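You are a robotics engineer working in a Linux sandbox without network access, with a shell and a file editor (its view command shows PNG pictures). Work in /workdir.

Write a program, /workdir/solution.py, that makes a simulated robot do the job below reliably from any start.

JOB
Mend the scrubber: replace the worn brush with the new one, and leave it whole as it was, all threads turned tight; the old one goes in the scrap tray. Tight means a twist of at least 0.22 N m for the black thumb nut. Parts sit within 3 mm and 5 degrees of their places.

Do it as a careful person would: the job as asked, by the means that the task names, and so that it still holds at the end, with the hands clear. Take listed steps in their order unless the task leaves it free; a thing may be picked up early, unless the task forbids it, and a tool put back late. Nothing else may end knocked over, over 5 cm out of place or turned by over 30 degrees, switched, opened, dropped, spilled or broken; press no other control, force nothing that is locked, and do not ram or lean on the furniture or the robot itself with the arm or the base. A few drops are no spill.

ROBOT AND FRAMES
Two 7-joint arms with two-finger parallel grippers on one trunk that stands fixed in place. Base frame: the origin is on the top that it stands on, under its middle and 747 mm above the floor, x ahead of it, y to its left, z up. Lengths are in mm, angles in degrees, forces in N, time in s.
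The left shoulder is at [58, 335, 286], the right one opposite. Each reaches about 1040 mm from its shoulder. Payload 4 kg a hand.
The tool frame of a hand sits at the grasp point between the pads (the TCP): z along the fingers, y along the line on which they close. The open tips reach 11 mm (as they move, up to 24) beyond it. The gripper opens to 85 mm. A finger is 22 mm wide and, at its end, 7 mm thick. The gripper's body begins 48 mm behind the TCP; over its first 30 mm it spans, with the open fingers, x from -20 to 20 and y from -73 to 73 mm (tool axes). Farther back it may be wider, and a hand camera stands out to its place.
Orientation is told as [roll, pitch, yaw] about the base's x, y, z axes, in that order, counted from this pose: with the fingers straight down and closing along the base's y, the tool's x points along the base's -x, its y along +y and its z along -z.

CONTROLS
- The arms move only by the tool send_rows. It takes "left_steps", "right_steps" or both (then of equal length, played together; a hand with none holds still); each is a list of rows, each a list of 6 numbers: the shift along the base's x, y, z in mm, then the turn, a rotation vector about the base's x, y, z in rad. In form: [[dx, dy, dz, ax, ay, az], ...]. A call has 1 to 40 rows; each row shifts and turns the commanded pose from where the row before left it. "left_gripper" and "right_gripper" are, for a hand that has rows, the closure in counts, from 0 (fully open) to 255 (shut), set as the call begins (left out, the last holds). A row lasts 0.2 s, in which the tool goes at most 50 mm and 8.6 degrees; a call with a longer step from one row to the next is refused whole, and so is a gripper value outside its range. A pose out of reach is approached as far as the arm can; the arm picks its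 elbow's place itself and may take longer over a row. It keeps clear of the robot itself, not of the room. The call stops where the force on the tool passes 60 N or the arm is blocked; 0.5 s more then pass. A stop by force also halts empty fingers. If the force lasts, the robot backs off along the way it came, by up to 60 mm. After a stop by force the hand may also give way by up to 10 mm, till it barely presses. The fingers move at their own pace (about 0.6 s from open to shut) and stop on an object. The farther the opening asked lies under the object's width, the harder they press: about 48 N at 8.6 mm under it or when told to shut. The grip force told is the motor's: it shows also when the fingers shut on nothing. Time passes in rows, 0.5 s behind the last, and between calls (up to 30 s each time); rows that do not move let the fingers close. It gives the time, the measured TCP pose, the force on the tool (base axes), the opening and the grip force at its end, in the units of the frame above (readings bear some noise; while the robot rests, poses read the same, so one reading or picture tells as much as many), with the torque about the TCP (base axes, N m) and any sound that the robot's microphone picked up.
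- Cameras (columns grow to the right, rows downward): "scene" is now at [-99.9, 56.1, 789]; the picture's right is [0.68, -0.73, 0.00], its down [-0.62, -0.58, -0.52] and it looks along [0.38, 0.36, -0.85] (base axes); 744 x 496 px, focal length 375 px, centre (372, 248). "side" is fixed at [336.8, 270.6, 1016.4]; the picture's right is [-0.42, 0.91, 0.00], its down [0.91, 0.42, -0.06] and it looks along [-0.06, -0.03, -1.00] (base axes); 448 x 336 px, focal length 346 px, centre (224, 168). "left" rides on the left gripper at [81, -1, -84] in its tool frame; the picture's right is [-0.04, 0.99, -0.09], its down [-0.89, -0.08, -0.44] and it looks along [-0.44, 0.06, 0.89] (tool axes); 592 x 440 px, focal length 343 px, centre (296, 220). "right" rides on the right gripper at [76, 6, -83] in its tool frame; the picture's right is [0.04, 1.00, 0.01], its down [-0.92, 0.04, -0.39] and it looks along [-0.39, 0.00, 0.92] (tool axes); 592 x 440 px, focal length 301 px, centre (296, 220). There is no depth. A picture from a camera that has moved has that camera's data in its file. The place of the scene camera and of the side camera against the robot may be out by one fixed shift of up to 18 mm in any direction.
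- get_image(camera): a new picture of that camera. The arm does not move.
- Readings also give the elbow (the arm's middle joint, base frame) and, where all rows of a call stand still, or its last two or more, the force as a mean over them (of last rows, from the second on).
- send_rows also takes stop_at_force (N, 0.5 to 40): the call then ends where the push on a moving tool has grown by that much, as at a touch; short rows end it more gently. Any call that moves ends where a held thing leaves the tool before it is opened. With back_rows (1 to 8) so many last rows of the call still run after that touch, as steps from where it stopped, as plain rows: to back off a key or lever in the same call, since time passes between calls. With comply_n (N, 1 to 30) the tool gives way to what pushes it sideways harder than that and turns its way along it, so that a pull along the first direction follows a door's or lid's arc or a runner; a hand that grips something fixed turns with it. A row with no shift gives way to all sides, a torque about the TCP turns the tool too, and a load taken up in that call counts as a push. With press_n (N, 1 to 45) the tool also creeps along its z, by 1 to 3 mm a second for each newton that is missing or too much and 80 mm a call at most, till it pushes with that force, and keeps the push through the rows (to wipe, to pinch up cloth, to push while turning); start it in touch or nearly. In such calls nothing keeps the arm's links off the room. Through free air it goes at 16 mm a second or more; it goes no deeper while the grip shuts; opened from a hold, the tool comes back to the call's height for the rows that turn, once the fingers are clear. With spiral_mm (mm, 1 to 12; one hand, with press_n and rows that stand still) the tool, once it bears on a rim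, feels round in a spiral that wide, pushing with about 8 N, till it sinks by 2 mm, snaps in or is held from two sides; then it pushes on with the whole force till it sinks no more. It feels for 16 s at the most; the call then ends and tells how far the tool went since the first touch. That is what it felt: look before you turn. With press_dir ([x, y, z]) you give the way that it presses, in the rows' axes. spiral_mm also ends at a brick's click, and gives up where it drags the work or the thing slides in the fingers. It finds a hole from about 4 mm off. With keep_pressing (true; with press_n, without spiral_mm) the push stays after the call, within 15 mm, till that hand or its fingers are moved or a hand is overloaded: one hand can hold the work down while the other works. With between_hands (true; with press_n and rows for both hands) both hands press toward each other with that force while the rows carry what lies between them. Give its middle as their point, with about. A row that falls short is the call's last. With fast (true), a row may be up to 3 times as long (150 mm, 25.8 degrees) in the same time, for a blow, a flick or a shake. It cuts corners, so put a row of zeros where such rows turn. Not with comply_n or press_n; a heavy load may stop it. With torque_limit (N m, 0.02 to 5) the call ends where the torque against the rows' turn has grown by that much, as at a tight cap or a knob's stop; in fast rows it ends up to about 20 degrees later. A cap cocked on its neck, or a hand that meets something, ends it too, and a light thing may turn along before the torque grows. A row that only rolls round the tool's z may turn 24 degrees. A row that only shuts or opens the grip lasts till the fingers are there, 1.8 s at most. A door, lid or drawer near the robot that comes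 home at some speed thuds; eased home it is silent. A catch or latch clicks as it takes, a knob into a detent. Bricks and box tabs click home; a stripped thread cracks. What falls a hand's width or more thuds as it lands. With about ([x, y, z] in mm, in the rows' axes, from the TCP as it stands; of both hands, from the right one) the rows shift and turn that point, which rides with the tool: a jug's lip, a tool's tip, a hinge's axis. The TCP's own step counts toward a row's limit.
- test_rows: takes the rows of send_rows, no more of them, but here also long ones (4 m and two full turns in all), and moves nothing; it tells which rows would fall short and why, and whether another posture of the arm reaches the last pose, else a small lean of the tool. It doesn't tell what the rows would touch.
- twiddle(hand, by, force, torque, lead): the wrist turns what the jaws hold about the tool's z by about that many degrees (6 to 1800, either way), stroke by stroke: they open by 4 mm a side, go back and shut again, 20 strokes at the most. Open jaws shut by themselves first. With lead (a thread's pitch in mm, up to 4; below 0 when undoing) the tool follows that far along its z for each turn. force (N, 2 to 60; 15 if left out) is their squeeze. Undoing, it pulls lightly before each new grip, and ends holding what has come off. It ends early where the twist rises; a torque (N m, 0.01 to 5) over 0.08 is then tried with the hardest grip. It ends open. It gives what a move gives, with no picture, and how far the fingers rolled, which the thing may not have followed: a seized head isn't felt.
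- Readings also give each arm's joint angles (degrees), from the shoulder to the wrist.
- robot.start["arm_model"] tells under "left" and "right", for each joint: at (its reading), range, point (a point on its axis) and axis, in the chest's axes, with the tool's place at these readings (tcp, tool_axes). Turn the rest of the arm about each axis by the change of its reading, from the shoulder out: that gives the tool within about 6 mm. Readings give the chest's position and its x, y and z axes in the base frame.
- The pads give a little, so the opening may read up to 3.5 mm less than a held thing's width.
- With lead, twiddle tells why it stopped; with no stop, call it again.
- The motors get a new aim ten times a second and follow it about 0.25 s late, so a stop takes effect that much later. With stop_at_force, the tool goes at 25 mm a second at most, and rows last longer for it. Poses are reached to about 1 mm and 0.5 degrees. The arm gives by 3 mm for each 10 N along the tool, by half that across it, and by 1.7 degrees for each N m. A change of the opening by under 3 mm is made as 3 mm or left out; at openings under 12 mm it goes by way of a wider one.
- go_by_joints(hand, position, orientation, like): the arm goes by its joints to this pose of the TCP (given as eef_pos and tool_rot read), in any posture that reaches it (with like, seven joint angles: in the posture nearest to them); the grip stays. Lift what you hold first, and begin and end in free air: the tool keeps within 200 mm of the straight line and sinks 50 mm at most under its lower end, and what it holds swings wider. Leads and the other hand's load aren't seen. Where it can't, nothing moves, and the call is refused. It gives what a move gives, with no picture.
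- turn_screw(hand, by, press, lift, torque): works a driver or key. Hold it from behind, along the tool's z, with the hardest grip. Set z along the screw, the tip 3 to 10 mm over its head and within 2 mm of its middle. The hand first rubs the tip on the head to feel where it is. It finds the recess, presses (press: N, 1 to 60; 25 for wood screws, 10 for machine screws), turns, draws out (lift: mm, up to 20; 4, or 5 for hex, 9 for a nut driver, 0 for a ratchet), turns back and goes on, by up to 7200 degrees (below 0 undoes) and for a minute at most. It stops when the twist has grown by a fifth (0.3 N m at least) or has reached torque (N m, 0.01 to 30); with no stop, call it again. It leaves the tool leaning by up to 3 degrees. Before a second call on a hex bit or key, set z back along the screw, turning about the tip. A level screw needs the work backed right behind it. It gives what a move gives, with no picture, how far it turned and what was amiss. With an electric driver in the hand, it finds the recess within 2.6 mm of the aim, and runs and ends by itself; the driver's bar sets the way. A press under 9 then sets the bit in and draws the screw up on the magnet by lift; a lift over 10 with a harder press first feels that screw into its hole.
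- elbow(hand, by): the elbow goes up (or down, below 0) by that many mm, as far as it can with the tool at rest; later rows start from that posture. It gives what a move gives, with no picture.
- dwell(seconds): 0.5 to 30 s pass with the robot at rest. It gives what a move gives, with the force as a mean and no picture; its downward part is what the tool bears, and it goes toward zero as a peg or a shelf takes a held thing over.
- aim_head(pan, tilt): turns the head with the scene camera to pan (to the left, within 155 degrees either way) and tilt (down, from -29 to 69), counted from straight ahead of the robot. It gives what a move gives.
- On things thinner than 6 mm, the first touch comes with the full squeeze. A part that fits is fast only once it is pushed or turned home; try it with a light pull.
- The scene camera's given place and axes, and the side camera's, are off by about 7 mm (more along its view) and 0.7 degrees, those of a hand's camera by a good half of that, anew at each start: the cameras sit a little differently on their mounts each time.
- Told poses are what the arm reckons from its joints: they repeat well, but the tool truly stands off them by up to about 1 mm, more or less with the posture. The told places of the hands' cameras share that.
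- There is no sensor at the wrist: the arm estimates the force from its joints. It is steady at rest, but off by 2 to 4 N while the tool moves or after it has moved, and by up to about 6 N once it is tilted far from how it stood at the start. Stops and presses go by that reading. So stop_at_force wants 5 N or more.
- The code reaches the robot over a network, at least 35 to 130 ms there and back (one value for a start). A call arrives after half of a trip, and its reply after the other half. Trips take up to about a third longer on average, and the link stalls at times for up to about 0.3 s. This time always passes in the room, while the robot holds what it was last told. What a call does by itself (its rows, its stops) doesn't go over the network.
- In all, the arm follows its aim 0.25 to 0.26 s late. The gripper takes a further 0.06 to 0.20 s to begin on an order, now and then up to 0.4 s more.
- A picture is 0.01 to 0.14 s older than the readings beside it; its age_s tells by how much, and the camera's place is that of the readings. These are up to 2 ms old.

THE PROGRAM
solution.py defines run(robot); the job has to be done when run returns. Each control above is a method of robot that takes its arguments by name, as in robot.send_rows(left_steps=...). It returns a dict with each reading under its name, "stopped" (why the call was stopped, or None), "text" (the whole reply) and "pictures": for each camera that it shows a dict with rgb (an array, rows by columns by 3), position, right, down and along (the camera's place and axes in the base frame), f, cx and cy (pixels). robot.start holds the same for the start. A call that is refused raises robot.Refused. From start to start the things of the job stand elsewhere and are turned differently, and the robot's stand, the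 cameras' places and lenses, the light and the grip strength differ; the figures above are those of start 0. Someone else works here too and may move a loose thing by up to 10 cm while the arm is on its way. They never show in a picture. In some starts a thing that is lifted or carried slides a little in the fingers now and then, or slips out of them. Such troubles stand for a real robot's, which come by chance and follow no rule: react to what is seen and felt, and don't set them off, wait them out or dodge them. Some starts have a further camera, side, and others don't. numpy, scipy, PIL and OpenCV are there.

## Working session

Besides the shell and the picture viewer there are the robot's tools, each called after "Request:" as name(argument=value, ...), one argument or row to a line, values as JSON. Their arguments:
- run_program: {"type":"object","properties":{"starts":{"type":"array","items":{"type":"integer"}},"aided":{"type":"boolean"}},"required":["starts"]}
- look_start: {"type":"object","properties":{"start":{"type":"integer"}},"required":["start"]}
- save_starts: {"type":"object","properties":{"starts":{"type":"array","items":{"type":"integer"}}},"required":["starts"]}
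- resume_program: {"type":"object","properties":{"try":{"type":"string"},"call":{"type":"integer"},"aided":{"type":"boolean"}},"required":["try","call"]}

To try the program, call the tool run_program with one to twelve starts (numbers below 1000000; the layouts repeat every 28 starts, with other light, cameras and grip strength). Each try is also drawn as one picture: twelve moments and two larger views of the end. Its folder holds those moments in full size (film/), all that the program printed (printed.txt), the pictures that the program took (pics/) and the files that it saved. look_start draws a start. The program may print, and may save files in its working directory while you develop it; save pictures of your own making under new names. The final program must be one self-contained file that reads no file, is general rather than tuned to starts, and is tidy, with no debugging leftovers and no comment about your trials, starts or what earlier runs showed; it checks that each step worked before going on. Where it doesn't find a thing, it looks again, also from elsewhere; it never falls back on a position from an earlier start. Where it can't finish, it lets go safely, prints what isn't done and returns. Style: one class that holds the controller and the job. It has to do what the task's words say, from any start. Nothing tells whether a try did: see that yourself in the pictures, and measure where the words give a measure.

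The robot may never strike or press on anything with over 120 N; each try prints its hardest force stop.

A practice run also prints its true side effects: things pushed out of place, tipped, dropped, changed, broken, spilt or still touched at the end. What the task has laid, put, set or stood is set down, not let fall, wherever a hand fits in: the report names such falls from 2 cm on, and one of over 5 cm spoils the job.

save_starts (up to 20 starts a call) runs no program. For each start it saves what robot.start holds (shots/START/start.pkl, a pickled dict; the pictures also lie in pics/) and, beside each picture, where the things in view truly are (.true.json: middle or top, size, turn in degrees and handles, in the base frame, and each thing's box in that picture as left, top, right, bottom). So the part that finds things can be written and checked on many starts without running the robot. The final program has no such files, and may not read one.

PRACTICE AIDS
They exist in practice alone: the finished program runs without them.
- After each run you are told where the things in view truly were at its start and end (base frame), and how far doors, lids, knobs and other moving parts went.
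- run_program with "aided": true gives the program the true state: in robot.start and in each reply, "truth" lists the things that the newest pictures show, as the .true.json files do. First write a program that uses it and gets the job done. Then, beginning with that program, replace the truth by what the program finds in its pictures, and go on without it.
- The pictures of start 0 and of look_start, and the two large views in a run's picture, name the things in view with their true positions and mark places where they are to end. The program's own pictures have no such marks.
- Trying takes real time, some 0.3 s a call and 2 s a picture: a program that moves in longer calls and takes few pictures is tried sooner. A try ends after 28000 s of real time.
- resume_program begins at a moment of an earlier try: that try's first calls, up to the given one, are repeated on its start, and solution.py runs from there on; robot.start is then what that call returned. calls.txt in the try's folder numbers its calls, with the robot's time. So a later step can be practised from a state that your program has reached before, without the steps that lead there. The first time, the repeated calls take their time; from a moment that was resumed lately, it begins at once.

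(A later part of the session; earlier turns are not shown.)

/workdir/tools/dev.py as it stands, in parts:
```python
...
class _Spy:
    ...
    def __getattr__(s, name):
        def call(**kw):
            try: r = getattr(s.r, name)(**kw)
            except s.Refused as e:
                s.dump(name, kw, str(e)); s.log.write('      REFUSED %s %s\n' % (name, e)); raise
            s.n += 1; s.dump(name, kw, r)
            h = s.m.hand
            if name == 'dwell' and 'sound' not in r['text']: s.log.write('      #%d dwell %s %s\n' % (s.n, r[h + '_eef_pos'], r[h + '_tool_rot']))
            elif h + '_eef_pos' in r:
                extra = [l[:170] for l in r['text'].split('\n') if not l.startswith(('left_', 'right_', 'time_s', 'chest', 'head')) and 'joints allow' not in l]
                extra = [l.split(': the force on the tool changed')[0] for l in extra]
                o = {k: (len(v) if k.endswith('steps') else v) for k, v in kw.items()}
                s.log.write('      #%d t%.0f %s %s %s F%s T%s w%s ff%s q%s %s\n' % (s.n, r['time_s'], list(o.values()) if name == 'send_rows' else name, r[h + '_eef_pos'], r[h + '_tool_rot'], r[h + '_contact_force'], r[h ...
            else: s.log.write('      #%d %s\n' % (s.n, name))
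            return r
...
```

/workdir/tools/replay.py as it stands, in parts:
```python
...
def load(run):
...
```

Request:
run_program(
  starts=[28,33,36,31],
)

```text
start 28: the program ran to its end; ended at 1012 s after 500 calls; force stops 0; side effects: none; picture: runs/010_start28/film.png
truly, at the start (base frame, mm): scrubber base middle [289.0, 346.0, 36.0], turned 62.0 degrees; new brush middle [275.0, 683.0, 28.0], turned 101.0 degrees; clamp bar middle [247.0, 266.0, 63.0], turned 62.0 degrees; side brush middle [326.0, 415.0, 31.0], turned -118.0 degrees; clamp bar middle [332.0, 426.0, 63.0], turned -118.0 degrees; black thumb nut middle [290.0, 243.0, 78.0], turned -59.0 degrees; black thumb nut middle [203.0, 289.0, 77.0], turned 107.0 degrees; black thumb nut middle [376.0, 403.0, 76.0], turned 62.0 degrees; black thumb nut middle [289.0, 449.0, 76.0], turned 62.0 degrees; worn brush middle [250.0, 272.0, 31.0], turned 62.0 degrees; scrub scrap top [184.0, 132.0, -3.0], turned 62.0 degrees; spares board middle [303.0, 664.0, -3.0], turned 53.0 degrees; scrap tray middle [184.0, 132.0, 10.0], turned 62.0 degrees
truly, at the end (base frame, mm): scrubber base middle [289.0, 346.0, 36.0], turned 62.0 degrees; new brush middle [275.0, 683.0, 28.0], turned 101.0 degrees; clamp bar middle [116.0, 583.0, -2.0], turned -150.0 degrees; side brush middle [326.0, 415.0, 31.0], turned -118.0 degrees; clamp bar middle [332.0, 426.0, 63.0], turned -118.0 degrees; black thumb nut middle [175.0, -64.0, 1.0], turned -147.0 degrees; black thumb nut middle [180.0, 479.0, 1.0], turned -134.0 degrees; black thumb nut middle [376.0, 403.0, 76.0], turned 62.0 degrees; black thumb nut middle [289.0, 449.0, 76.0], turned 62.0 degrees; worn brush middle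 [184.0, 135.0, 25.0], turned 61.0 degrees; scrub scrap top [184.0, 132.0, -3.0], turned 62.0 degrees; spares board middle [303.0, 664.0, -3.0], turned 53.0 degrees
Mishap: the arm did not get there (stopped in row 16 (left hand): the arm was blocked (upper arm on something outside); the commanded pose is now the measured one).
Mishap: the arm did not get there (stopped in row 19 (left hand): the arm was blocked (upper arm on something outside); the commanded pose is now the measured one).
Mishap: the arm did not get there (stopped in row 15 (left hand): the arm was blocked (upper arm on something outside); the commanded pose is now the measured one).
Mishap: the arm did not get there (stopped in row 15 (left hand): the arm was blocked (upper arm on something outside); the commanded pose is now the measured one).
Mishap: row 12 steps farther than a row can; nothing moved.
Mishap: the arm did not get there (out of reach).
Mishap: the arm did not get there (out of reach).
Mishap: the arm did not get there (out of reach).
Mishap: the arm did not get there (out of reach).
Mishap: the arm did not get there (out of reach).
Not done: fit the new brush; fit the clamp bar; fit and tighten the first nut; fit and tighten the second nut; check that the third nut is tight; check that the fourth nut is tight.

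start 33: the program ran to its end; ended at 303 s after 175 calls; force stops 0; side effects: none; picture: runs/010_start33/film.png
truly, at the start (base frame, mm): scrubber base middle [519.0, -498.0, 43.0], turned -43.0 degrees; new brush middle [778.0, -682.0, 34.0], turned -108.0 degrees; clamp bar middle [444.0, -429.0, 74.0], turned -43.0 degrees; side brush middle [584.0, -558.0, 37.0], turned 137.0 degrees; clamp bar middle [594.0, -567.0, 73.0], turned 137.0 degrees; black thumb nut middle [407.0, -470.0, 90.0], turned 74.0 degrees; black thumb nut middle [482.0, -388.0, 90.0], turned 77.0 degrees; black thumb nut middle [557.0, -608.0, 88.0], turned -43.0 degrees; black thumb nut middle [632.0, -526.0, 88.0], turned -43.0 degrees; worn brush middle [450.0, -434.0, 37.0], turned -43.0 degrees; scrub scrap top [278.0, -336.0, -1.0], turned -34.0 degrees; boot scrubber leaflet middle [756.0, -249.0, 125.0], turned -52.0 degrees; scrap tray middle [278.0, -336.0, 10.0], turned -34.0 degrees; spares board middle [801.0, -649.0, -1.0], turned -47.0 degrees; yellow t-shirt middle [150.0, 58.0, 21.0], its own corners (two of the hem, then the upper outer ends) [[166.0, 68.0, -4.0], [99.0, 74.0, -4.0], [56.0, 76.0, 0.0], [247.0, 71.0, -4.0]], the middle of its top edge [55.0, 123.0, -4.0], 24% lying open
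truly, at the end (base frame, mm): scrubber base middle [519.0, -498.0, 43.0], turned -43.0 degrees; new brush middle [778.0, -682.0, 34.0], turned -108.0 degrees; clamp bar middle [444.0, -429.0, 74.0], turned -43.0 degrees; side brush middle [584.0, -558.0, 37.0], turned 137.0 degrees; clamp bar middle [594.0, -567.0, 73.0], turned 137.0 degrees; black thumb nut middle [407.0, -470.0, 90.0], turned 74.0 degrees; black thumb nut middle [482.0, -388.0, 90.0], turned 77.0 degrees; black thumb nut middle [557.0, -608.0, 88.0], turned -43.0 degrees; black thumb nut middle [632.0, -526.0, 88.0], turned -43.0 degrees; worn brush middle [450.0, -434.0, 37.0], turned -43.0 degrees; scrub scrap top [278.0, -336.0, -1.0], turned -34.0 degrees; spares board middle [801.0, -649.0, -1.0], turned -47.0 degrees; boot scrubber leaflet middle [756.0, -249.0, 125.0], turned -52.0 degrees; scrap tray middle [278.0, -336.0, 10.0], turned -34.0 degrees
Mishap: the scrubber did not stay where it was measured.
Mishap: the scrubber did not stay where it was measured.
Mishap: the scrubber did not stay where it was measured.
Mishap: the scrubber did not stay where it was measured.
Mishap: the scrubber did not stay where it was measured.
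Not done: find the scrubber, the tray and the new brush; take off the first nut; take off the second nut; take off the clamp bar; put the worn brush in the tray; fit the new brush; fit the clamp bar; fit and tighten the first nut; fit and tighten the second nut; check that the third nut is tight; check that the fourth nut is tight.

start 36: the program ran to its end; ended at 1224 s after 565 calls; force stops 0; side effects: none; picture: runs/010_start36/film.png
truly, at the start (base frame, mm): scrubber base middle [373.0, -377.0, 47.0], turned -31.0 degrees; new brush middle [602.0, -500.0, 38.0], turned 149.0 degrees; clamp bar middle [286.0, -324.0, 78.0], turned -31.0 degrees; side brush middle [448.0, -423.0, 42.0], turned 149.0 degrees; clamp bar middle [460.0, -430.0, 78.0], turned 149.0 degrees; black thumb nut middle [257.0, -371.0, 92.0], turned -31.0 degrees; black thumb nut middle [315.0, -277.0, 93.0], turned 101.0 degrees; black thumb nut middle [431.0, -477.0, 92.0], turned -31.0 degrees; black thumb nut middle [488.0, -383.0, 92.0], turned -31.0 degrees; worn brush middle [292.0, -328.0, 42.0], turned -31.0 degrees; scrub scrap top [197.0, -172.0, 3.0], turned -63.0 degrees; boot scrubber leaflet middle [564.0, -74.0, 129.0], turned -42.0 degrees; spares board middle [611.0, -521.0, 3.0], turned -35.0 degrees
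truly, at the end (base frame, mm): scrubber base middle [372.0, -377.0, 47.0], turned -32.0 degrees; new brush middle [298.0, -331.0, 42.0], turned -31.0 degrees; clamp bar middle [286.0, -324.0, 78.0], turned 149.0 degrees; side brush middle [447.0, -423.0, 42.0], turned 148.0 degrees; clamp bar middle [459.0, -430.0, 78.0], turned 148.0 degrees; black thumb nut middle [257.0, -370.0, 92.0], turned 33.0 degrees; black thumb nut middle [314.0, -277.0, 92.0], turned -51.0 degrees; black thumb nut middle [430.0, -477.0, 92.0], turned -51.0 degrees; black thumb nut middle [488.0, -383.0, 92.0], turned -53.0 degrees; worn brush middle [185.0, -147.0, 34.0], turned -63.0 degrees; scrub scrap top [197.0, -172.0, 3.0], turned -63.0 degrees; spares board middle [611.0, -521.0, 3.0], turned -35.0 degrees; scrap tray middle [197.0, -172.0, 14.0], turned -63.0 degrees; boot scrubber leaflet middle [564.0, -74.0, 129.0], turned -42.0 degrees
Mishap: the clamp bar does not sit in the fingers as it should.
Mishap: the clamp bar does not sit in the fingers as it should.
The scrubber is mended.

start 31: the program ran to its end; ended at 1276 s after 605 calls; force stops 0; side effects: none; picture: runs/010_start31/film.png
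truly, at the start (base frame, mm): scrubber base middle [413.0, -566.0, 48.0], turned -16.0 degrees; new brush middle [672.0, -774.0, 39.0], turned -21.0 degrees; clamp bar middle [313.0, -537.0, 79.0], turned -16.0 degrees; side brush middle [499.0, -590.0, 42.0], turned 164.0 degrees; clamp bar middle [512.0, -594.0, 79.0], turned 164.0 degrees; black thumb nut middle [297.0, -591.0, 95.0], turned 89.0 degrees; black thumb nut middle [328.0, -483.0, 97.0], turned -81.0 degrees; black thumb nut middle [497.0, -648.0, 94.0], turned -16.0 degrees; black thumb nut middle [528.0, -540.0, 94.0], turned -16.0 degrees; worn brush middle [320.0, -539.0, 43.0], turned -16.0 degrees; scrub scrap top [227.0, -388.0, 3.0], turned -49.0 degrees; scrap tray middle [227.0, -388.0, 15.0], turned -49.0 degrees; boot scrubber leaflet middle [655.0, -337.0, 128.0], turned -43.0 degrees
truly, at the end (base frame, mm): scrubber base middle [405.0, -562.0, 48.0], turned -15.0 degrees; new brush middle [319.0, -538.0, 43.0], turned -15.0 degrees; clamp bar middle [305.0, -535.0, 79.0], turned -15.0 degrees; side brush middle [492.0, -584.0, 42.0], turned 165.0 degrees; clamp bar middle [505.0, -588.0, 79.0], turned 165.0 degrees; black thumb nut middle [501.0, -440.0, 9.0], turned 106.0 degrees; black thumb nut middle [433.0, -406.0, 9.0], turned -35.0 degrees; black thumb nut middle [491.0, -642.0, 94.0], turned -14.0 degrees; black thumb nut middle [519.0, -533.0, 94.0], turned -14.0 degrees; worn brush middle [260.0, -398.0, 35.0], turned 130.0 degrees; scrub scrap top [227.0, -388.0, 3.0], turned -49.0 degrees; boot scrubber leaflet middle [655.0, -337.0, 128.0], turned -43.0 degrees; scrap tray middle [227.0, -388.0, 15.0], turned -49.0 degrees; spares board middle [636.0, -783.0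, 3.0], turned -42.0 degrees
Mishap: the thumb nut did not go onto the studs.
Mishap: a thumb nut does not get tight.
Mishap: the thumb nut did not go onto the studs.
Mishap: the thumb nut did not go onto the studs.
Mishap: the thumb nut did not go onto the studs.
Not done: fit and tighten the first nut; fit and tighten the second nut; check that the third nut is tight; check that the fourth nut is tight.
```

```bash
cd /workdir; ls runs/010_start28; cat > tools/lg.sh <<'E'
# usage: lg.sh RUN from to [all]  -> traced lines (and calls) between two call numbers
awk -v a=$2 -v b=$3 -v all=$4 '{ if (match($0,/[@#][0-9]+/)) n=substr($0,RSTART+1,RLENGTH-1)+0; if (n>=a && n<=b && $0 !~ /dwell|get_image|match_scrubber|set_down|release\[/ && (all!="" || $0 !~ /^      #/)) print }' /workdir/runs/$1*/log.txt | sed -e 's/^ *//' -e 's/, /,/g' -e 's/ t0.0>/>/g' -e 's/; the commanded pose is now the measured one//' -e 's/thumb //g' -e 's/stopped in row/row/' -e 's/ (right hand)//' -e 's/ (left hand)//' -e 's/the torque grew by the amount asked/TQ/' | cut -c1-${W:-170}
E
sh tools/lg.sh 010_start28 0 600
```

```text
calls.txt
film
film.png
log.txt
pics
printed.txt
solution.py
state000.pkl
state303.pkl
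state382.pkl
state431.pkl
state447.pkl
state469.pkl
@6 find_scrubber[] -> .. 
@30 calibrate[..] ->  mount<-2.2 -1.5 -2.5 y0.5 t0.2>
@30 goldness[[shot,shot,shot,shot],<331.8 424.0 59.2 y151.5>] -> 1.0132978 
@30 goldness[[shot,shot,shot,shot],<247.0 267.8 59.2 y-28.5>] -> -0.05766356 
@33 measure_scrubber[] ->  base<289.4 345.9 -4.7 y-28.5> s0.9259
@48 see_tray[shot] -> True <184.7 132.0 27.3 y151.5>[240. 152.   0.]
@58 Mishap: the arm did not get there (row 16: the arm was blocked (upper arm on something outside)).
@60 let_go[] ->  
@66 find_scrubber[] -> .. 
@90 calibrate[..] ->  mount<-2.3 -1.6 -2.2 y0.5 t0.2>
@90 goldness[[shot,shot,shot,shot],<331.9 424.0 58.9 y151.5>] -> 1.0186882 
@90 goldness[[shot,shot,shot,shot],<247.1 267.8 58.9 y-28.5>] -> -0.056939483 
@93 measure_scrubber[] ->  base<289.5 345.9 -4.9 y-28.5> s0.9257
@108 see_tray[shot] -> True <184.7 132.0 27.1 y151.5>[240. 152.   0.]
@118 Mishap: the arm did not get there (row 19: the arm was blocked (upper arm on something outside)).
@120 let_go[] ->  
@126 find_scrubber[] -> .. 
@150 calibrate[..] ->  mount<-2.2 -1.5 -5.0 y0.7 t0.3>
@150 goldness[[shot,shot,shot,shot],<332.6 424.7 58.7 y151.3>] -> 1.0020137 
@150 goldness[[shot,shot,shot,shot],<246.4 267.2 58.7 y-28.7>] -> -0.056805134 
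@153 measure_scrubber[] ->  base<289.5 346.0 -5.9 y-28.7> s0.9353
@168 see_tray[shot] -> True <184.9 131.9 26.1 y151.3>[242. 152.   0.]
@178 Mishap: the arm did not get there (row 15: the arm was blocked (upper arm on something outside)).
@180 let_go[] ->  
@186 find_scrubber[] -> .. 
@210 calibrate[..] ->  mount<-2.2 -1.1 -6.6 y0.6 t0.3>
@210 goldness[[shot,shot,shot,shot],<332.6 425.4 58.3 y151.5>] -> 1.0144894 
@210 goldness[[shot,shot,shot,shot],<246.3 266.5 58.3 y-28.5>] -> -0.056158423 
@213 measure_scrubber[] ->  base<289.4 345.9 -6.6 y-28.5> s0.9415
@228 see_tray[shot] -> True <185.0 132.9 25.4 y151.5>[244. 154.   0.]
@238 Mishap: the arm did not get there (row 15: the arm was blocked (upper arm on something outside)).
@240 let_go[] ->  
@246 find_scrubber[] -> .. 
@270 calibrate[..] ->  mount<-2.5 -1.1 -9.3 y0.5 t0.2>
@270 goldness[[shot,shot,shot,shot],<333.1 426.2 57.9 y151.5>] -> 1.0060437 
@270 goldness[[shot,shot,shot,shot],<245.9 265.7 57.9 y-28.5>] -> -0.059417307 
@273 measure_scrubber[] ->  base<289.5 345.9 -7.7 y-28.5> s0.9513
@288 see_tray[shot] -> True <184.6 132.0 24.3 y151.5>[244. 156.   0.]
@303 find_part[new brush,[421.48 615.3   55.46]] ->  new brush<277.7 670.5 57.7 y11.0>
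@303 Done: find the scrubber,the tray and the new brush.
@303 plan_strokes[0] -> {cost=9.56 grasp=<9.6 0.0 12.0 y0.0 t24.0> pitch=24 ends=[-75.99,44.01]} 
REFUSED send_rows row 12 steps farther than a row can; nothing moved
@303 Mishap: row 12 steps farther than a row can; nothing moved.
@305 let_go[] ->  
@305 plan_strokes[0] -> {cost=9.56 grasp=<9.6 0.0 12.0 y0.0 t24.0> pitch=24 ends=[-75.99,44.01]} 
@308 see_part[nut<202.4 289.3 86.1 y0.0>,8] -> True nut<202.8 289.3 86.1 y0.0>
@346 comes_off[] -> False 
@352 comes_off[] -> False 
@358 comes_off[] -> False 
@364 comes_off[] -> False 
@370 comes_off[] -> True 
@371 unscrew[0] ->  nut<203.4 288.9 91.2 y0.0> seat<202.4 289.3 -7.7 y-28.5>
@371 best_place[nut<203.4 288.9 91.2 y0.0>,.,<9.6 0.0 12.0 y0.0 t24.0>] -> <179.9 479.4 9.4 y40.0> 
@379 see_part[nut<180.1 479.3 9.4 y40.3>,15] -> True nut<179.0 478.1 9.4 y40.3>
@382 track_scrubber[] ->  base<289.7 345.5 -7.7 y-28.4> s0.9513
@382 Done: take off the first nut.
@382 plan_strokes[1] -> {cost=5.43 grasp=<0.0 0.0 12.7 y0.0> pitch=0 ends=[-151.07,48.93]} 
@385 see_part[nut<289.7 241.6 86.8 y0.1>,8] -> True nut<290.7 242.4 86.8 y0.1>
@407 comes_off[] -> False 
@413 comes_off[] -> False 
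@419 comes_off[] -> True 
@420 unscrew[1] ->  nut<290.0 242.6 91.2 y0.1> seat<289.7 241.6 -7.7 y-28.7>
@420 best_place[nut<290.0 242.6 91.2 y0.1>,.,<0.0 0.0 12.7 y0.0>] -> <174.8 -64.1 9.4 y0.0> 
@428 see_part[nut<174.8 -63.9 9.4 y-0.5>,15] -> True nut<174.6 -63.8 9.4 y-0.5>
@431 track_scrubber[] ->  base<289.7 345.5 -7.7 y-28.5> s0.9513
@431 Done: take off the second nut.
@434 track_scrubber[] ->  base<289.6 345.5 -7.7 y-28.5> s0.9513
@434 best_place[clamp bar<246.1 265.3 67.4 y-28.5>,.,<3.3 0.0 18.7 y0.0 t8.0>] -> <116.3 582.3 1.8 y120.0> 
@439 pick[clamp bar<246.1 265.3 67.4 y-28.5>,.] ->  clamp bar<246.1 265.3 67.4 y-28.5> grasp<3.4 0.0 18.8 y0.0 t8.0>
@439 best_place[clamp bar<246.1 265.3 67.4 y-28.5>,.,<3.4 0.0 18.8 y0.0 t8.0>] -> <116.3 582.3 1.8 y120.0> 
@447 see_part[clamp bar<116.6 582.5 1.8 y119.7>,15] -> True clamp bar<116.4 582.6 3.4 y119.4>
@447 Done: take off the clamp bar.
@450 track_scrubber[] ->  base<289.6 345.2 -7.7 y-28.5> s0.9513
@450 best_place[worn brush<246.1 264.9 57.9 y-28.5>,.,<3.2 6.7 -0.4 y0.0 t8.0>] -> <181.4 126.2 51.5 y-28.5> 
@455 pick[worn brush<246.1 264.9 57.9 y-28.5>,.] ->  worn brush<246.1 264.9 57.9 y-28.5> grasp<3.3 6.7 -0.1 y0.0 t8.0>
@458 see_tray[shot] -> True <183.8 135.3 24.3 y-28.5>[246. 158.   0.]
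@458 best_place[worn brush<246.1 264.9 57.9 y-28.5>,.,<3.3 6.7 -0.1 y0.0 t8.0>] -> <180.6 129.4 51.5 y-28.5> 
@466 see_part[worn brush<180.8 129.6 51.5 y-28.6>,15] -> True worn brush<180.6 130.2 52.1 y-29.0>
@469 see_tray[shot] -> True <184.6 132.5 24.3 y151.5>[246. 154.   0.]
@469 Done: put the worn brush in the tray.
@472 track_scrubber[] ->  base<289.5 345.7 -7.7 y-28.5> s0.9513
@473 Mishap: the arm did not get there (out of reach).
@475 let_go[] ->  
@478 track_scrubber[] ->  base<289.2 345.8 -7.7 y-28.5> s0.9513
@479 Mishap: the arm did not get there (out of reach).
@481 let_go[] ->  
@484 track_scrubber[] ->  base<289.3 345.8 -7.7 y-28.4> s0.9513
@485 Mishap: the arm did not get there (out of reach).
@487 let_go[] ->  
@490 track_scrubber[] ->  base<289.5 345.9 -7.7 y-28.4> s0.9513
@491 Mishap: the arm did not get there (out of reach).
@493 let_go[] ->  
@496 track_scrubber[] ->  base<289.1 345.8 -7.7 y-28.4> s0.9513
@497 Mishap: the arm did not get there (out of reach).
@499 let_go[] ->  
@499 Not done: fit the new brush; fit the clamp bar; fit and tighten the first nut; fit and tighten the second nut; check that the third nut is tight; check that the four
```

View /workdir/runs/010_start28/film.png

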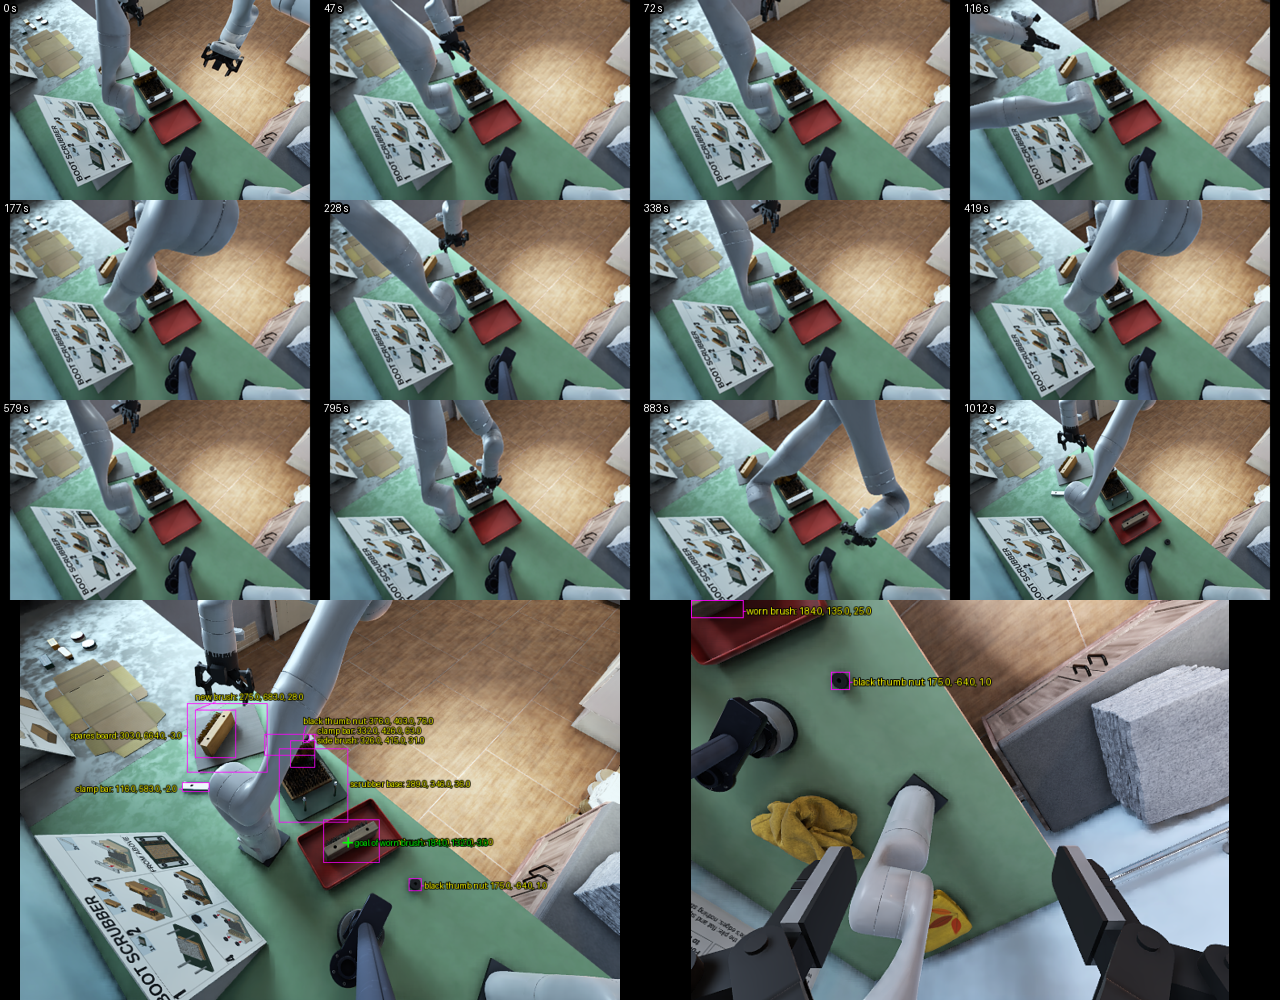

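```bash
cd /workdir && sh tools/lg.sh 010_start28 0 60 1 | grep '^#' | sed 's/F\[.*ff[0-9]*//'; sh tools/lg.sh 010_start28 420 476 1 | grep '^#' | sed 's/F\[.*ff[0-9]*//' | awk 'NR%2==0'; grep '#473 ' runs/010_start28/log.txt
```

```text
#1 t15 [16] [294.8,-244.4,481.2] [0.0,0.2,-70.7]  q[40,-8,16,81,2,106,86] 
#2 t20 [25] [443.0,565.9,386.0] [-0.2,0.0,-148.3]  q[-31,19,1,69,0,92,0] 
#3 t21 go_by_joints [443.1,565.9,385.7] [-0.2,0.0,-148.2]  q[-31,19,1,69,0,92,0] 
#4 t25 [0,17] [270.2,353.8,326.7] [0.1,15.2,134.9]  q[-31,-19,-2,120,-16,76,78] 
#7 t30 [12] [294.6,296.7,244.8] [-19.7,-0.2,-176.0]  q[-81,-16,-92,119,3,66,-16] 
#10 t34 [10] [292.7,347.5,253.1] [0.0,0.1,139.2]  q[-54,-8,-42,122,-6,64,55] 
#13 t38 [12] [289.4,342.3,253.3] [0.2,0.0,54.0]  q[-41,-8,-33,123,-4,64,136] 
#16 t43 [11] [280.2,417.7,236.4] [0.1,27.9,99.1]  q[-58,8,-9,120,-21,72,140] 
#19 t47 [13] [287.1,403.9,242.6] [19.9,0.2,-175.8]  q[-46,3,-6,120,-17,69,43] 
#22 t53 [18] [284.1,275.7,236.1] [0.0,28.2,-91.0]  q[-77,-28,-92,120,-1,66,-102] 
#25 t57 [11] [283.8,347.0,253.7] [0.1,0.0,-45.6]  q[-73,-14,-54,123,-12,66,-109] 
#28 t61 [12] [287.5,351.2,252.9] [-0.2,-0.2,-130.8]  q[-51,-8,-39,123,-6,64,-34] 
#31 t66 [0,11] [319.8,379.6,153.6] [0.2,14.9,-100.8]  q[-30,11,-41,134,34,42,-116] 
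#34 t70 [0,13] [416.9,554.2,342.8] [0.0,15.0,-70.4]  q[-44,16,-31,85,24,83,-99] 
#37 t75 [0,13] [281.6,326.9,342.4] [0.0,14.8,-101.0]  q[-36,-16,-40,111,4,80,-83] 
#40 t80 [0,17] [135.0,100.4,343.3] [0.1,15.0,-172.3]  q[-4,-30,-55,109,-12,81,-55] 
#43 t84 [0,11] [71.3,215.1,342.4] [-0.1,14.8,-134.3]  q[-5,-47,-37,116,-12,99,-72] 
#46 t89 [0,12] [283.1,101.2,342.6] [0.2,15.1,-132.3]  q[-56,-26,-83,97,-11,82,-74] 
#49 t96 [0,25] [452.9,598.9,235.1] [-0.1,15.1,-22.1]  q[-48,39,-39,76,32,87,-150] 
#52 t103 [0,23] [458.3,706.5,235.4] [-0.1,14.9,-136.7]  q[-82,44,-71,87,52,67,-39] 
#55 t108 [0,13] [335.7,473.3,234.9] [-0.1,15.2,-119.9]  q[-103,14,-96,124,33,53,-72] 
#58 t114 [0,21] [206.1,624.9,239.2] [0.8,40.8,-178.8]  q[-143,82,-123,123,55,71,11] ['the left upper arm leant on something,up to 64 N','ha
#59 t115 [0,1] [206.2,624.9,239.0] [0.8,40.8,-178.8]  q[-143,82,-123,123,55,71,11] ['hardest press of base,trunk or arm so far: 62 N','stop
#60 t116 [3] [206.3,624.8,289.3] [0.8,40.8,-178.9]  q[-143,76,-127,118,49,74,12] ['hardest press of base,trunk or arm so far: 62 N','stop
#421 t874 [22] [173.8,-63.8,38.0] [-0.1,-0.1,179.5]  q[44,47,-44,112,49,42,-118] ['hardest press of base,trunk or arm so far: 66 N','stops
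#423 t878 [6.0,8] [174.8,-63.9,22.9] [0.0,-0.1,179.5]  q[46,48,-42,112,51,40,-119] ['hardest press of base,trunk or arm so far: 66 N','stop
#425 t880 [3] [175.2,-63.6,58.0] [0.0,-0.1,179.5]  q[43,45,-46,111,46,44,-115] ['hardest press of base,trunk or arm so far: 66 N','stops s
#429 t888 [0,19] [321.3,381.8,152.9] [0.0,14.8,-100.4]  q[-17,10,-26,134,30,41,-111] ['hardest press of base,trunk or arm so far: 66 N','st
#435 t898 [0,21] [257.6,259.0,155.6] [0.0,-8.1,151.7]  q[-30,15,-59,132,17,50,-13] ['hardest press of base,trunk or arm so far: 66 N','stops
#437 t901 [6.0,6] [248.9,263.9,86.3] [0.3,-8.1,151.5]  q[-16,26,-47,140,33,35,-30] ['hardest press of base,trunk or arm so far: 66 N','stop
#439 t904 [12,7] [248.9,263.7,114.6] [0.0,-7.9,151.6]  q[-22,21,-53,137,25,41,-22] ['hardest press of base,trunk or arm so far: 66 N','stop
#441 t914 [6.0,16] [114.9,585.2,20.8] [0.1,-7.8,-60.3]  q[-89,34,-7,135,-2,17,-35] ['hardest press of base,trunk or arm so far: 66 N','stop
#443 t916 [139,1] [114.9,585.4,20.7] [0.1,-7.8,-60.3]  q[-89,34,-7,135,-2,17,-35] ['hardest press of base,trunk or arm so far: 66 N','stops 
#445 t919 [0,3] [109.9,593.2,90.2] [0.1,-7.7,-60.2]  q[-91,22,-8,131,-3,33,-33] ['hardest press of base,trunk or arm so far: 66 N','stops so
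#451 t930 [0,21] [261.0,264.9,126.8] [-0.2,-8.1,151.7]  q[-21,18,-49,135,21,44,-16] ['hardest press of base,trunk or arm so far: 66 N','stop
#453 t934 [6.0,11] [251.8,269.8,57.6] [-0.1,-8.2,151.7]  q[-8,29,-35,142,39,28,-33] ['hardest press of base,trunk or arm so far: 66 N','stop
#455 t941 [12,21] [251.9,269.4,140.6] [-0.2,-8.2,151.8]  q[-26,15,-52,135,17,46,-11] ['hardest press of base,trunk or arm so far: 66 N'
#459 t949 [16] [186.6,134.2,66.9] [0.0,-8.0,151.4]  q[-85,-39,-114,136,-51,48,38] ['hardest press of base,trunk or arm so far: 66 N','stop
#461 t953 [6.0,8] [186.9,133.9,51.6] [0.0,-8.0,151.4]  q[-88,-41,-117,137,-55,47,42] ['hardest press of base,trunk or arm so far: 66 N','
#463 t956 [3] [191.1,131.7,85.8] [0.0,-8.0,151.4]  q[-83,-37,-111,134,-46,52,35] ['hardest press of base,trunk or arm so far: 66 N','stops 
#467 t961 [0,11] [160.4,143.0,321.7] [0.2,14.9,167.3]  q[-19,-44,-38,120,-25,82,-1] ['hardest press of base,trunk or arm so far: 66 N','sto
#473 t972 [0,16] [297.6,600.0,133.1] [-5.3,-2.8,-149.7]  q[-175,-57,-88,115,-55,74,76] ['left hand out of reach,approached as far as the arm
#475 t974 [3] [297.4,599.7,183.0] [-5.3,-2.7,-149.6]  q[-173,-53,-83,111,-49,79,73] ['hardest press of base,trunk or arm so far: 66 N','stop
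      #473 t972 [0, 16] [297.6, 600.0, 133.1] [-5.3, -2.8, -149.7] F[0.6, 0.1, 1.2] T0.03 w85.2 ff0 q[-175, -57, -88, 115, -55, 74, 76] ['left hand out of reach, approached as far as the arm can: row 11 (row 11: joint 1 at its end (1 is at the shoulder); short by 28.0 mm and 7.0 degrees)', 'hardest press of base, trunk or arm so far: 66 N', 'stops so far: 4']
```

```bash
cd /workdir && sed -i "s/and 'joints allow' not in l/and 'joints allow' not in l and 'so far' not in l/" tools/dev.py; sed -i "s/-e 's\/thumb \/\/g'/-e 's\/thumb \/\/g' -e 's\/..hardest press.*so far: [0-9]*.\/\/'/" tools/lg.sh; sh tools/lg.sh 010_start28 306 330 1 | grep '^#'| sed 's/ ff[0-9]*//' | awk 'NR<12';  sh tools/lg.sh 010_start28 364 368 1 | grep '^#'| sed 's/ ff[0-9]*//'; sh tools/lg.sh 010_start28 383 395 1 | grep '^#'| sed 's/ ff[0-9]*//'; echo; sh tools/lg.sh 010_start33 0 40; python3 - <<'E'
import pickle
st=pickle.load(open('/workdir/shots/0/start.pkl','rb'))
for h in ('left',):
    print({k:(v if k not in('point',) else '') for k,v in st['arm_model'][h].items()})
E
```

```text
#306 t610 [75,23] [204.5,279.8,147.8] [-0.3,-24.0,104.2] F[-1.5,1.4,-0.6] T0.0 w60.4 q[-13,37,-82,136,39,73,-23] ]
#309 t612 [127,2] [205.3,280.1,116.4] [-0.3,-24.0,104.2] F[-0.3,0.1,0.2] T0.09 w42.4 q[-7,41,-75,138,44,68,-28] ]
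#310 t614 [6.0,7] [205.2,280.5,97.8] [-0.2,-24.0,104.2] F[-1.2,1.0,0.9] T0.02 w42.4 q[-4,43,-71,140,48,65,-31] ]
#311 t616 [255,1] [205.2,280.5,98.0] [-0.2,-23.9,104.2] F[-1.6,0.9,1.0] T0.01 w28.4 q[-4,43,-71,140,48,65,-31] ]
#312 t619 [16] [209.9,295.4,98.1] [-0.4,-24.1,-135.6] F[-2.0,-5.9,3.1] T0.15 w28.4 q[-54,34,-57,140,17,40,-61] ]
#313 t620 [127,1] [210.4,296.3,98.2] [-0.1,-23.8,-135.8] F[-0.6,0.4,1.8] T0.09 w42.8 q[-55,34,-57,140,17,40,-61] ]
#314 t624 [17] [206.2,279.9,98.6] [0.2,-24.0,103.7] F[-0.6,-0.3,0.1] T0.12 w42.8 q[-5,44,-72,140,48,66,-31] ]
#315 t626 [255,1] [205.5,279.6,99.0] [0.3,-24.0,103.8] F[-2.8,-1.3,1.0] T0.21 w28.4 q[-5,44,-72,140,48,66,-31] ]
#316 t630 [16] [210.1,296.1,99.1] [0.8,-23.9,-135.9] F[-1.4,2.7,5.4] T0.24 w28.4 q[-56,34,-58,140,17,39,-60] ]
#317 t631 [127,1] [210.2,295.9,99.1] [0.2,-23.8,-135.8] F[-1.0,0.5,2.9] T0.23 w42.8 q[-55,33,-58,140,17,40,-61] ]
#318 t635 [17] [205.7,280.1,98.6] [0.0,-23.9,104.1] F[-1.4,-0.1,0.0] T-0.01 w42.8 q[-5,44,-72,140,48,66,-32] ]
#364 t744 [1] [210.2,295.5,103.1] [-0.4,-23.9,-135.6] F[1.1,1.3,2.6] T0.18 w28.1 q[-56,34,-59,139,17,41,-62] ]
#365 t745 [127,1] [210.2,295.5,103.0] [-0.3,-24.0,-135.6] F[0.0,1.1,3.0] T0.16 w42.8 q[-56,34,-59,139,17,41,-62] ]
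#366 t749 [17] [205.8,279.4,103.2] [0.1,-24.1,104.3] F[-0.9,-1.1,0.7] T-0.06 w42.8 q[-6,44,-74,139,47,67,-32] ]
#367 t750 [255,1] [205.7,279.4,103.4] [0.1,-24.1,104.1] F[-2.4,-1.8,1.3] T0.0 w28.1 q[-6,44,-74,139,47,67,-32] ]
#368 t754 [16] [210.5,295.6,103.6] [-0.1,-24.0,-135.8] F[0.6,1.1,2.1] T0.29 w28.1 q[-56,34,-60,139,17,41,-62] ]
#383 t784 [75,36] [289.6,241.6,149.5] [0.0,-0.1,29.1] F[0.3,1.3,-0.2] T0.17 w60.0 q[-38,51,-101,133,54,72,58] ]
#386 t786 [127,2] [290.2,242.1,117.7] [0.1,-0.1,29.2] F[0.6,0.9,0.6] T0.03 w42.8 q[-35,53,-95,136,60,68,55] ]
#387 t788 [6.0,7] [290.7,242.2,99.4] [0.0,0.0,29.1] F[-0.4,1.6,1.6] T0.21 w42.8 q[-33,55,-92,137,64,66,52] ]
#388 t790 [255,1] [290.5,242.7,99.6] [0.1,-0.1,29.1] F[-1.7,3.2,1.8] T0.19 w28.4 q[-33,55,-92,137,64,66,52] ]
#389 t794 [18] [289.9,242.1,100.2] [0.0,-0.2,-130.7] F[-2.7,-1.4,1.4] T0.04 w28.4 q[-14,21,-43,138,29,30,-101] ]
#390 t796 [127,1] [290.8,242.4,100.0] [0.0,-0.2,-131.1] F[-0.4,0.1,1.4] T0.09 w42.8 q[-15,21,-44,138,30,30,-102] ]
#391 t800 [18] [290.5,242.3,99.8] [-0.4,0.3,28.8] F[-0.9,1.9,0.1] T0.1 w42.8 q[-34,56,-92,138,64,66,52] ]
#392 t801 [255,1] [290.4,242.5,99.9] [-0.3,0.3,28.9] F[-1.5,2.1,0.7] T0.06 w28.1 q[-34,56,-92,138,64,66,52] ]
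#393 t806 [18] [290.2,242.1,100.5] [-0.3,-0.2,-131.0] F[-0.7,-1.0,-0.9] T0.05 w28.1 q[-15,21,-44,138,29,31,-102] ]
#394 t807 [127,1] [290.1,243.2,101.0] [0.1,0.1,-131.1] F[0.9,0.4,0.1] T0.12 w42.4 q[-15,21,-44,138,30,30,-102] ]
#395 t811 [18] [290.2,242.8,101.3] [0.0,0.3,28.5] F[-0.9,0.5,1.3] T0.07 w42.4 q[-34,56,-92,137,64,67,53] ]

@6 find_scrubber[] -> .. 
@30 calibrate[..] ->  mount<3.0 -0.2 -0.6 y-0.1 t0.2>
@30 goldness[[shot,shot,shot,shot],<596.4 -569.5 67.2 y47.3>] -> 0.865816 
@30 goldness[[shot,shot,shot,shot],<441.5 -426.7 67.2 y-132.7>] -> 0.05428052 
@33 Mishap: the scrubber did not stay where it was measured.
@35 let_go[] ->  
{'at': [-22.4, 22.19, 27.36, 79.9, -10.09, 80.36, -130.18], 'range': [[-175.0, 175.0], [-126.0, 126.0], [-175.0, 175.0], [2.0, 145.0], [-175.0, 175.0], [-117.0, 117.0], [-175.0, 175.0]], 'point': '', 'axis': [[0.0, 0.0, -1.0], [-0.3811, 0.9245, 0.0], [0.3491, 0.1439, 0.926], [-0.7319, 0.659, 0.1735], [0.6373, 0.7521, -0.1679], [-0.7628, 0.6466, 0.0009], [-0.0009, 0.0002, -1.0]], 'slides': [False, False, False, False, False, False, False], 'tcp': [412.1, 629.3, 25.2], 'tool_axes': [[-1.0, 0.0018, 0.0009], [0.0018, 1.0, 0.0002], [-0.0009, 0.0002, -1.0]]}
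```

```bash
cd /workdir && W=150 sh tools/lg.sh 010_start31 0 700 | grep -v -E 'best_place|comes_off|goldness|let_go|pick\[|Done' | sed 's/see_part\[.*\] ->/see_part/'
```

```text
@6 find_scrubber[] -> .. 
@30 calibrate[..] ->  mount<4.0 -1.4 -5.1 y0.3 t0.1>
@33 measure_scrubber[] ->  base<413.2 -565.6 -1.1 y-106.3> s1.0767
@48 see_tray[shot] -> True <228.7 -389.5 30.9 y40.0>[237.97 149.77   0.  ]
@57 find_part[new brush,[ 630.18 -772.69   69.37]] ->  new brush<658.8 -769.6 69.0 y-111.0>
@57 plan_strokes[0] -> {cost=3.77 grasp=<0.0 0.0 12.4 y0.0> pitch=0 ends=[-129.53,70.47]} 
@60 see_part True nut<328.2 -483.7 105.7 y0.0>
@111 unscrew[0] ->  nut<328.4 -483.4 110.9 y0.0> seat<329.7 -482.8 -1.1 y-106.3>
@119 see_part True nut<434.0 -404.7 18.3 y39.9>
@122 track_scrubber[] ->  base<413.3 -565.8 -1.1 y-106.3> s1.0767
@122 plan_strokes[1] -> {cost=5.19 grasp=<0.0 0.0 12.4 y0.0> pitch=0 ends=[-77.54,72.46]} 
@125 see_part True nut<297.9 -591.9 103.4 y0.0>
@206 unscrew[1] ->  nut<297.6 -591.7 110.9 y0.0> seat<298.3 -590.6 -1.1 y-105.7>
@214 see_part True nut<502.2 -439.2 18.3 y60.2>
@217 track_scrubber[] ->  base<413.3 -565.8 -1.1 y-106.3> s1.0767
@220 track_scrubber[] ->  base<413.3 -565.8 -1.1 y-106.3> s1.0767
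@234 see_part True clamp bar<428.0 -325.8 8.8 y-40.5>
@237 track_scrubber[] ->  base<413.3 -565.8 -1.1 y-106.3> s1.0767
@245 see_tray[shot] -> True <228.7 -385.4 30.9 y40.0>[237.97 148.66   0.  ]
@253 see_part True worn brush<265.1 -403.9 64.3 y40.0>
@256 see_tray[shot] -> True <227.6 -387.1 30.9 y40.0>[238.52 150.88   0.  ]
@259 see_part True new brush<659.2 -769.4 69.0 y-111.0>
@271 see_part True new brush<664.1 -581.6 60.5 y-40.3>
@271 bring_near[new brush<658.8 -769.6 69.0 y-111.0>,<313.0 -537.6 73.2 y-105.9>] ->  
@274 track_scrubber[] ->  base<413.1 -566.1 -1.1 y-106.3> s1.0767
@277 see_part True new brush<664.2 -581.6 60.8 y-40.3>
@282 see_held[3] ->  moved<-0.2 -0.1 0.0 y0.0>
@286 see_held[1.00] ->  moved<0.3 -0.1 0.0 y0.0>
@293 slip_on[<312.9 -537.9 73.2 y-105.9>] ->  
@298 track_scrubber[] ->  base<413.3 -565.9 -1.1 y-106.2> s1.0767
@301 see_part True clamp bar<427.8 -325.7 8.7 y-40.5>
@306 see_held[3] ->  moved<-0.0 0.1 0.0 y-0.1>
@310 see_held[1.00] ->  moved<0.1 -0.1 0.0 y-0.1>
@315 slip_on[<313.0 -537.8 84.0 y-105.9>] ->  
@320 track_scrubber[] ->  base<413.2 -566.0 -1.1 y-106.3> s1.0767
@320 plan_strokes[0] -> {cost=3.77 grasp=<0.0 0.0 12.4 y0.0> pitch=0 ends=[-129.78,70.22]} 
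@323 see_part True nut<434.0 -405.3 18.3 y39.9>
@328 see_held[3] ->  moved<-0.1 -0.1 -0.0 y0.0>
@332 see_held[1.00] ->  moved<-0.1 0.1 0.0 y-0.0>
@341 Mishap: the nut did not go onto the studs.
@349 see_part True nut<415.3 -415.8 18.3 y60.2>
@352 track_scrubber[] ->  base<413.0 -566.1 -1.1 y-106.1> s1.0767
@352 plan_strokes[0] -> {cost=3.77 grasp=<0.0 0.0 12.4 y0.0> pitch=0 ends=[-129.88,70.12]} 
@355 see_part True nut<415.3 -416.0 18.3 y60.2>
@360 see_held[3] ->  moved<0.4 -0.1 0.0 y0.0>
@364 see_held[1.00] ->  moved<0.2 0.4 0.0 y0.0>
@372 slip_on[<327.9 -484.0 110.9 y70.1>] ->  
@437 Mishap: a nut does not get tight.
@439 plan_strokes[0] -> {cost=3.77 grasp=<0.0 0.0 12.4 y0.0> pitch=0 ends=[-129.88,70.12]} 
@442 see_part True nut<327.7 -484.6 103.4 y70.1>
@511 unscrew[0] ->  nut<327.9 -484.1 110.9 y70.1> seat<327.9 -484.0 -1.1 y-105.7>
@519 see_part True nut<415.6 -414.9 18.3 y59.8>
@522 track_scrubber[] ->  base<412.9 -566.2 -1.1 y-106.1> s1.0767
@525 track_scrubber[] ->  base<412.9 -566.2 -1.1 y-106.1> s1.0767
@525 plan_strokes[0] -> {cost=3.77 grasp=<0.0 0.0 12.4 y0.0> pitch=0 ends=[-129.90,70.10]} 
@528 see_part True nut<415.8 -414.4 18.3 y59.8>
@533 see_held[3] ->  moved<0.2 0.3 -0.0 y0.0>
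@537 see_held[1.00] ->  moved<-0.2 -0.5 -0.0 y0.0>
@542 Mishap: the nut did not go onto the studs.
@550 see_part True nut<416.2 -412.4 18.3 y60.6>
@553 track_scrubber[] ->  base<409.4 -563.1 -1.1 y-105.8> s1.0767
@553 plan_strokes[0] -> {cost=3.77 grasp=<0.0 0.0 12.4 y0.0> pitch=0 ends=[-129.81,70.19]} 
@556 see_part True nut<416.1 -412.4 18.3 y60.6>
@561 see_held[3] ->  moved<0.1 0.0 0.0 y0.0>
@565 see_held[1.00] ->  moved<0.1 -0.1 0.0 y0.0>
@568 Mishap: the nut did not go onto the studs.
@576 see_part True nut<433.6 -405.3 18.3 y40.3>
@579 track_scrubber[] ->  base<409.2 -563.2 -1.1 y-105.7> s1.0767
@579 plan_strokes[0] -> {cost=3.77 grasp=<0.0 0.0 12.4 y0.0> pitch=0 ends=[-129.89,70.11]} 
@582 see_part True nut<433.9 -405.3 18.3 y40.3>
@587 see_held[3] ->  moved<0.0 -0.2 -0.0 y0.0>
@591 see_held[1.00] ->  moved<0.3 0.1 -0.0 y0.0>
@597 Mishap: the nut did not go onto the studs.
@605 see_part True nut<433.7 -405.4 18.3 y40.1>
@605 Not done: fit and tighten the first nut; fit and tighten the second nut; check that the third nut is tight; check that the fourth nut is tight.
```

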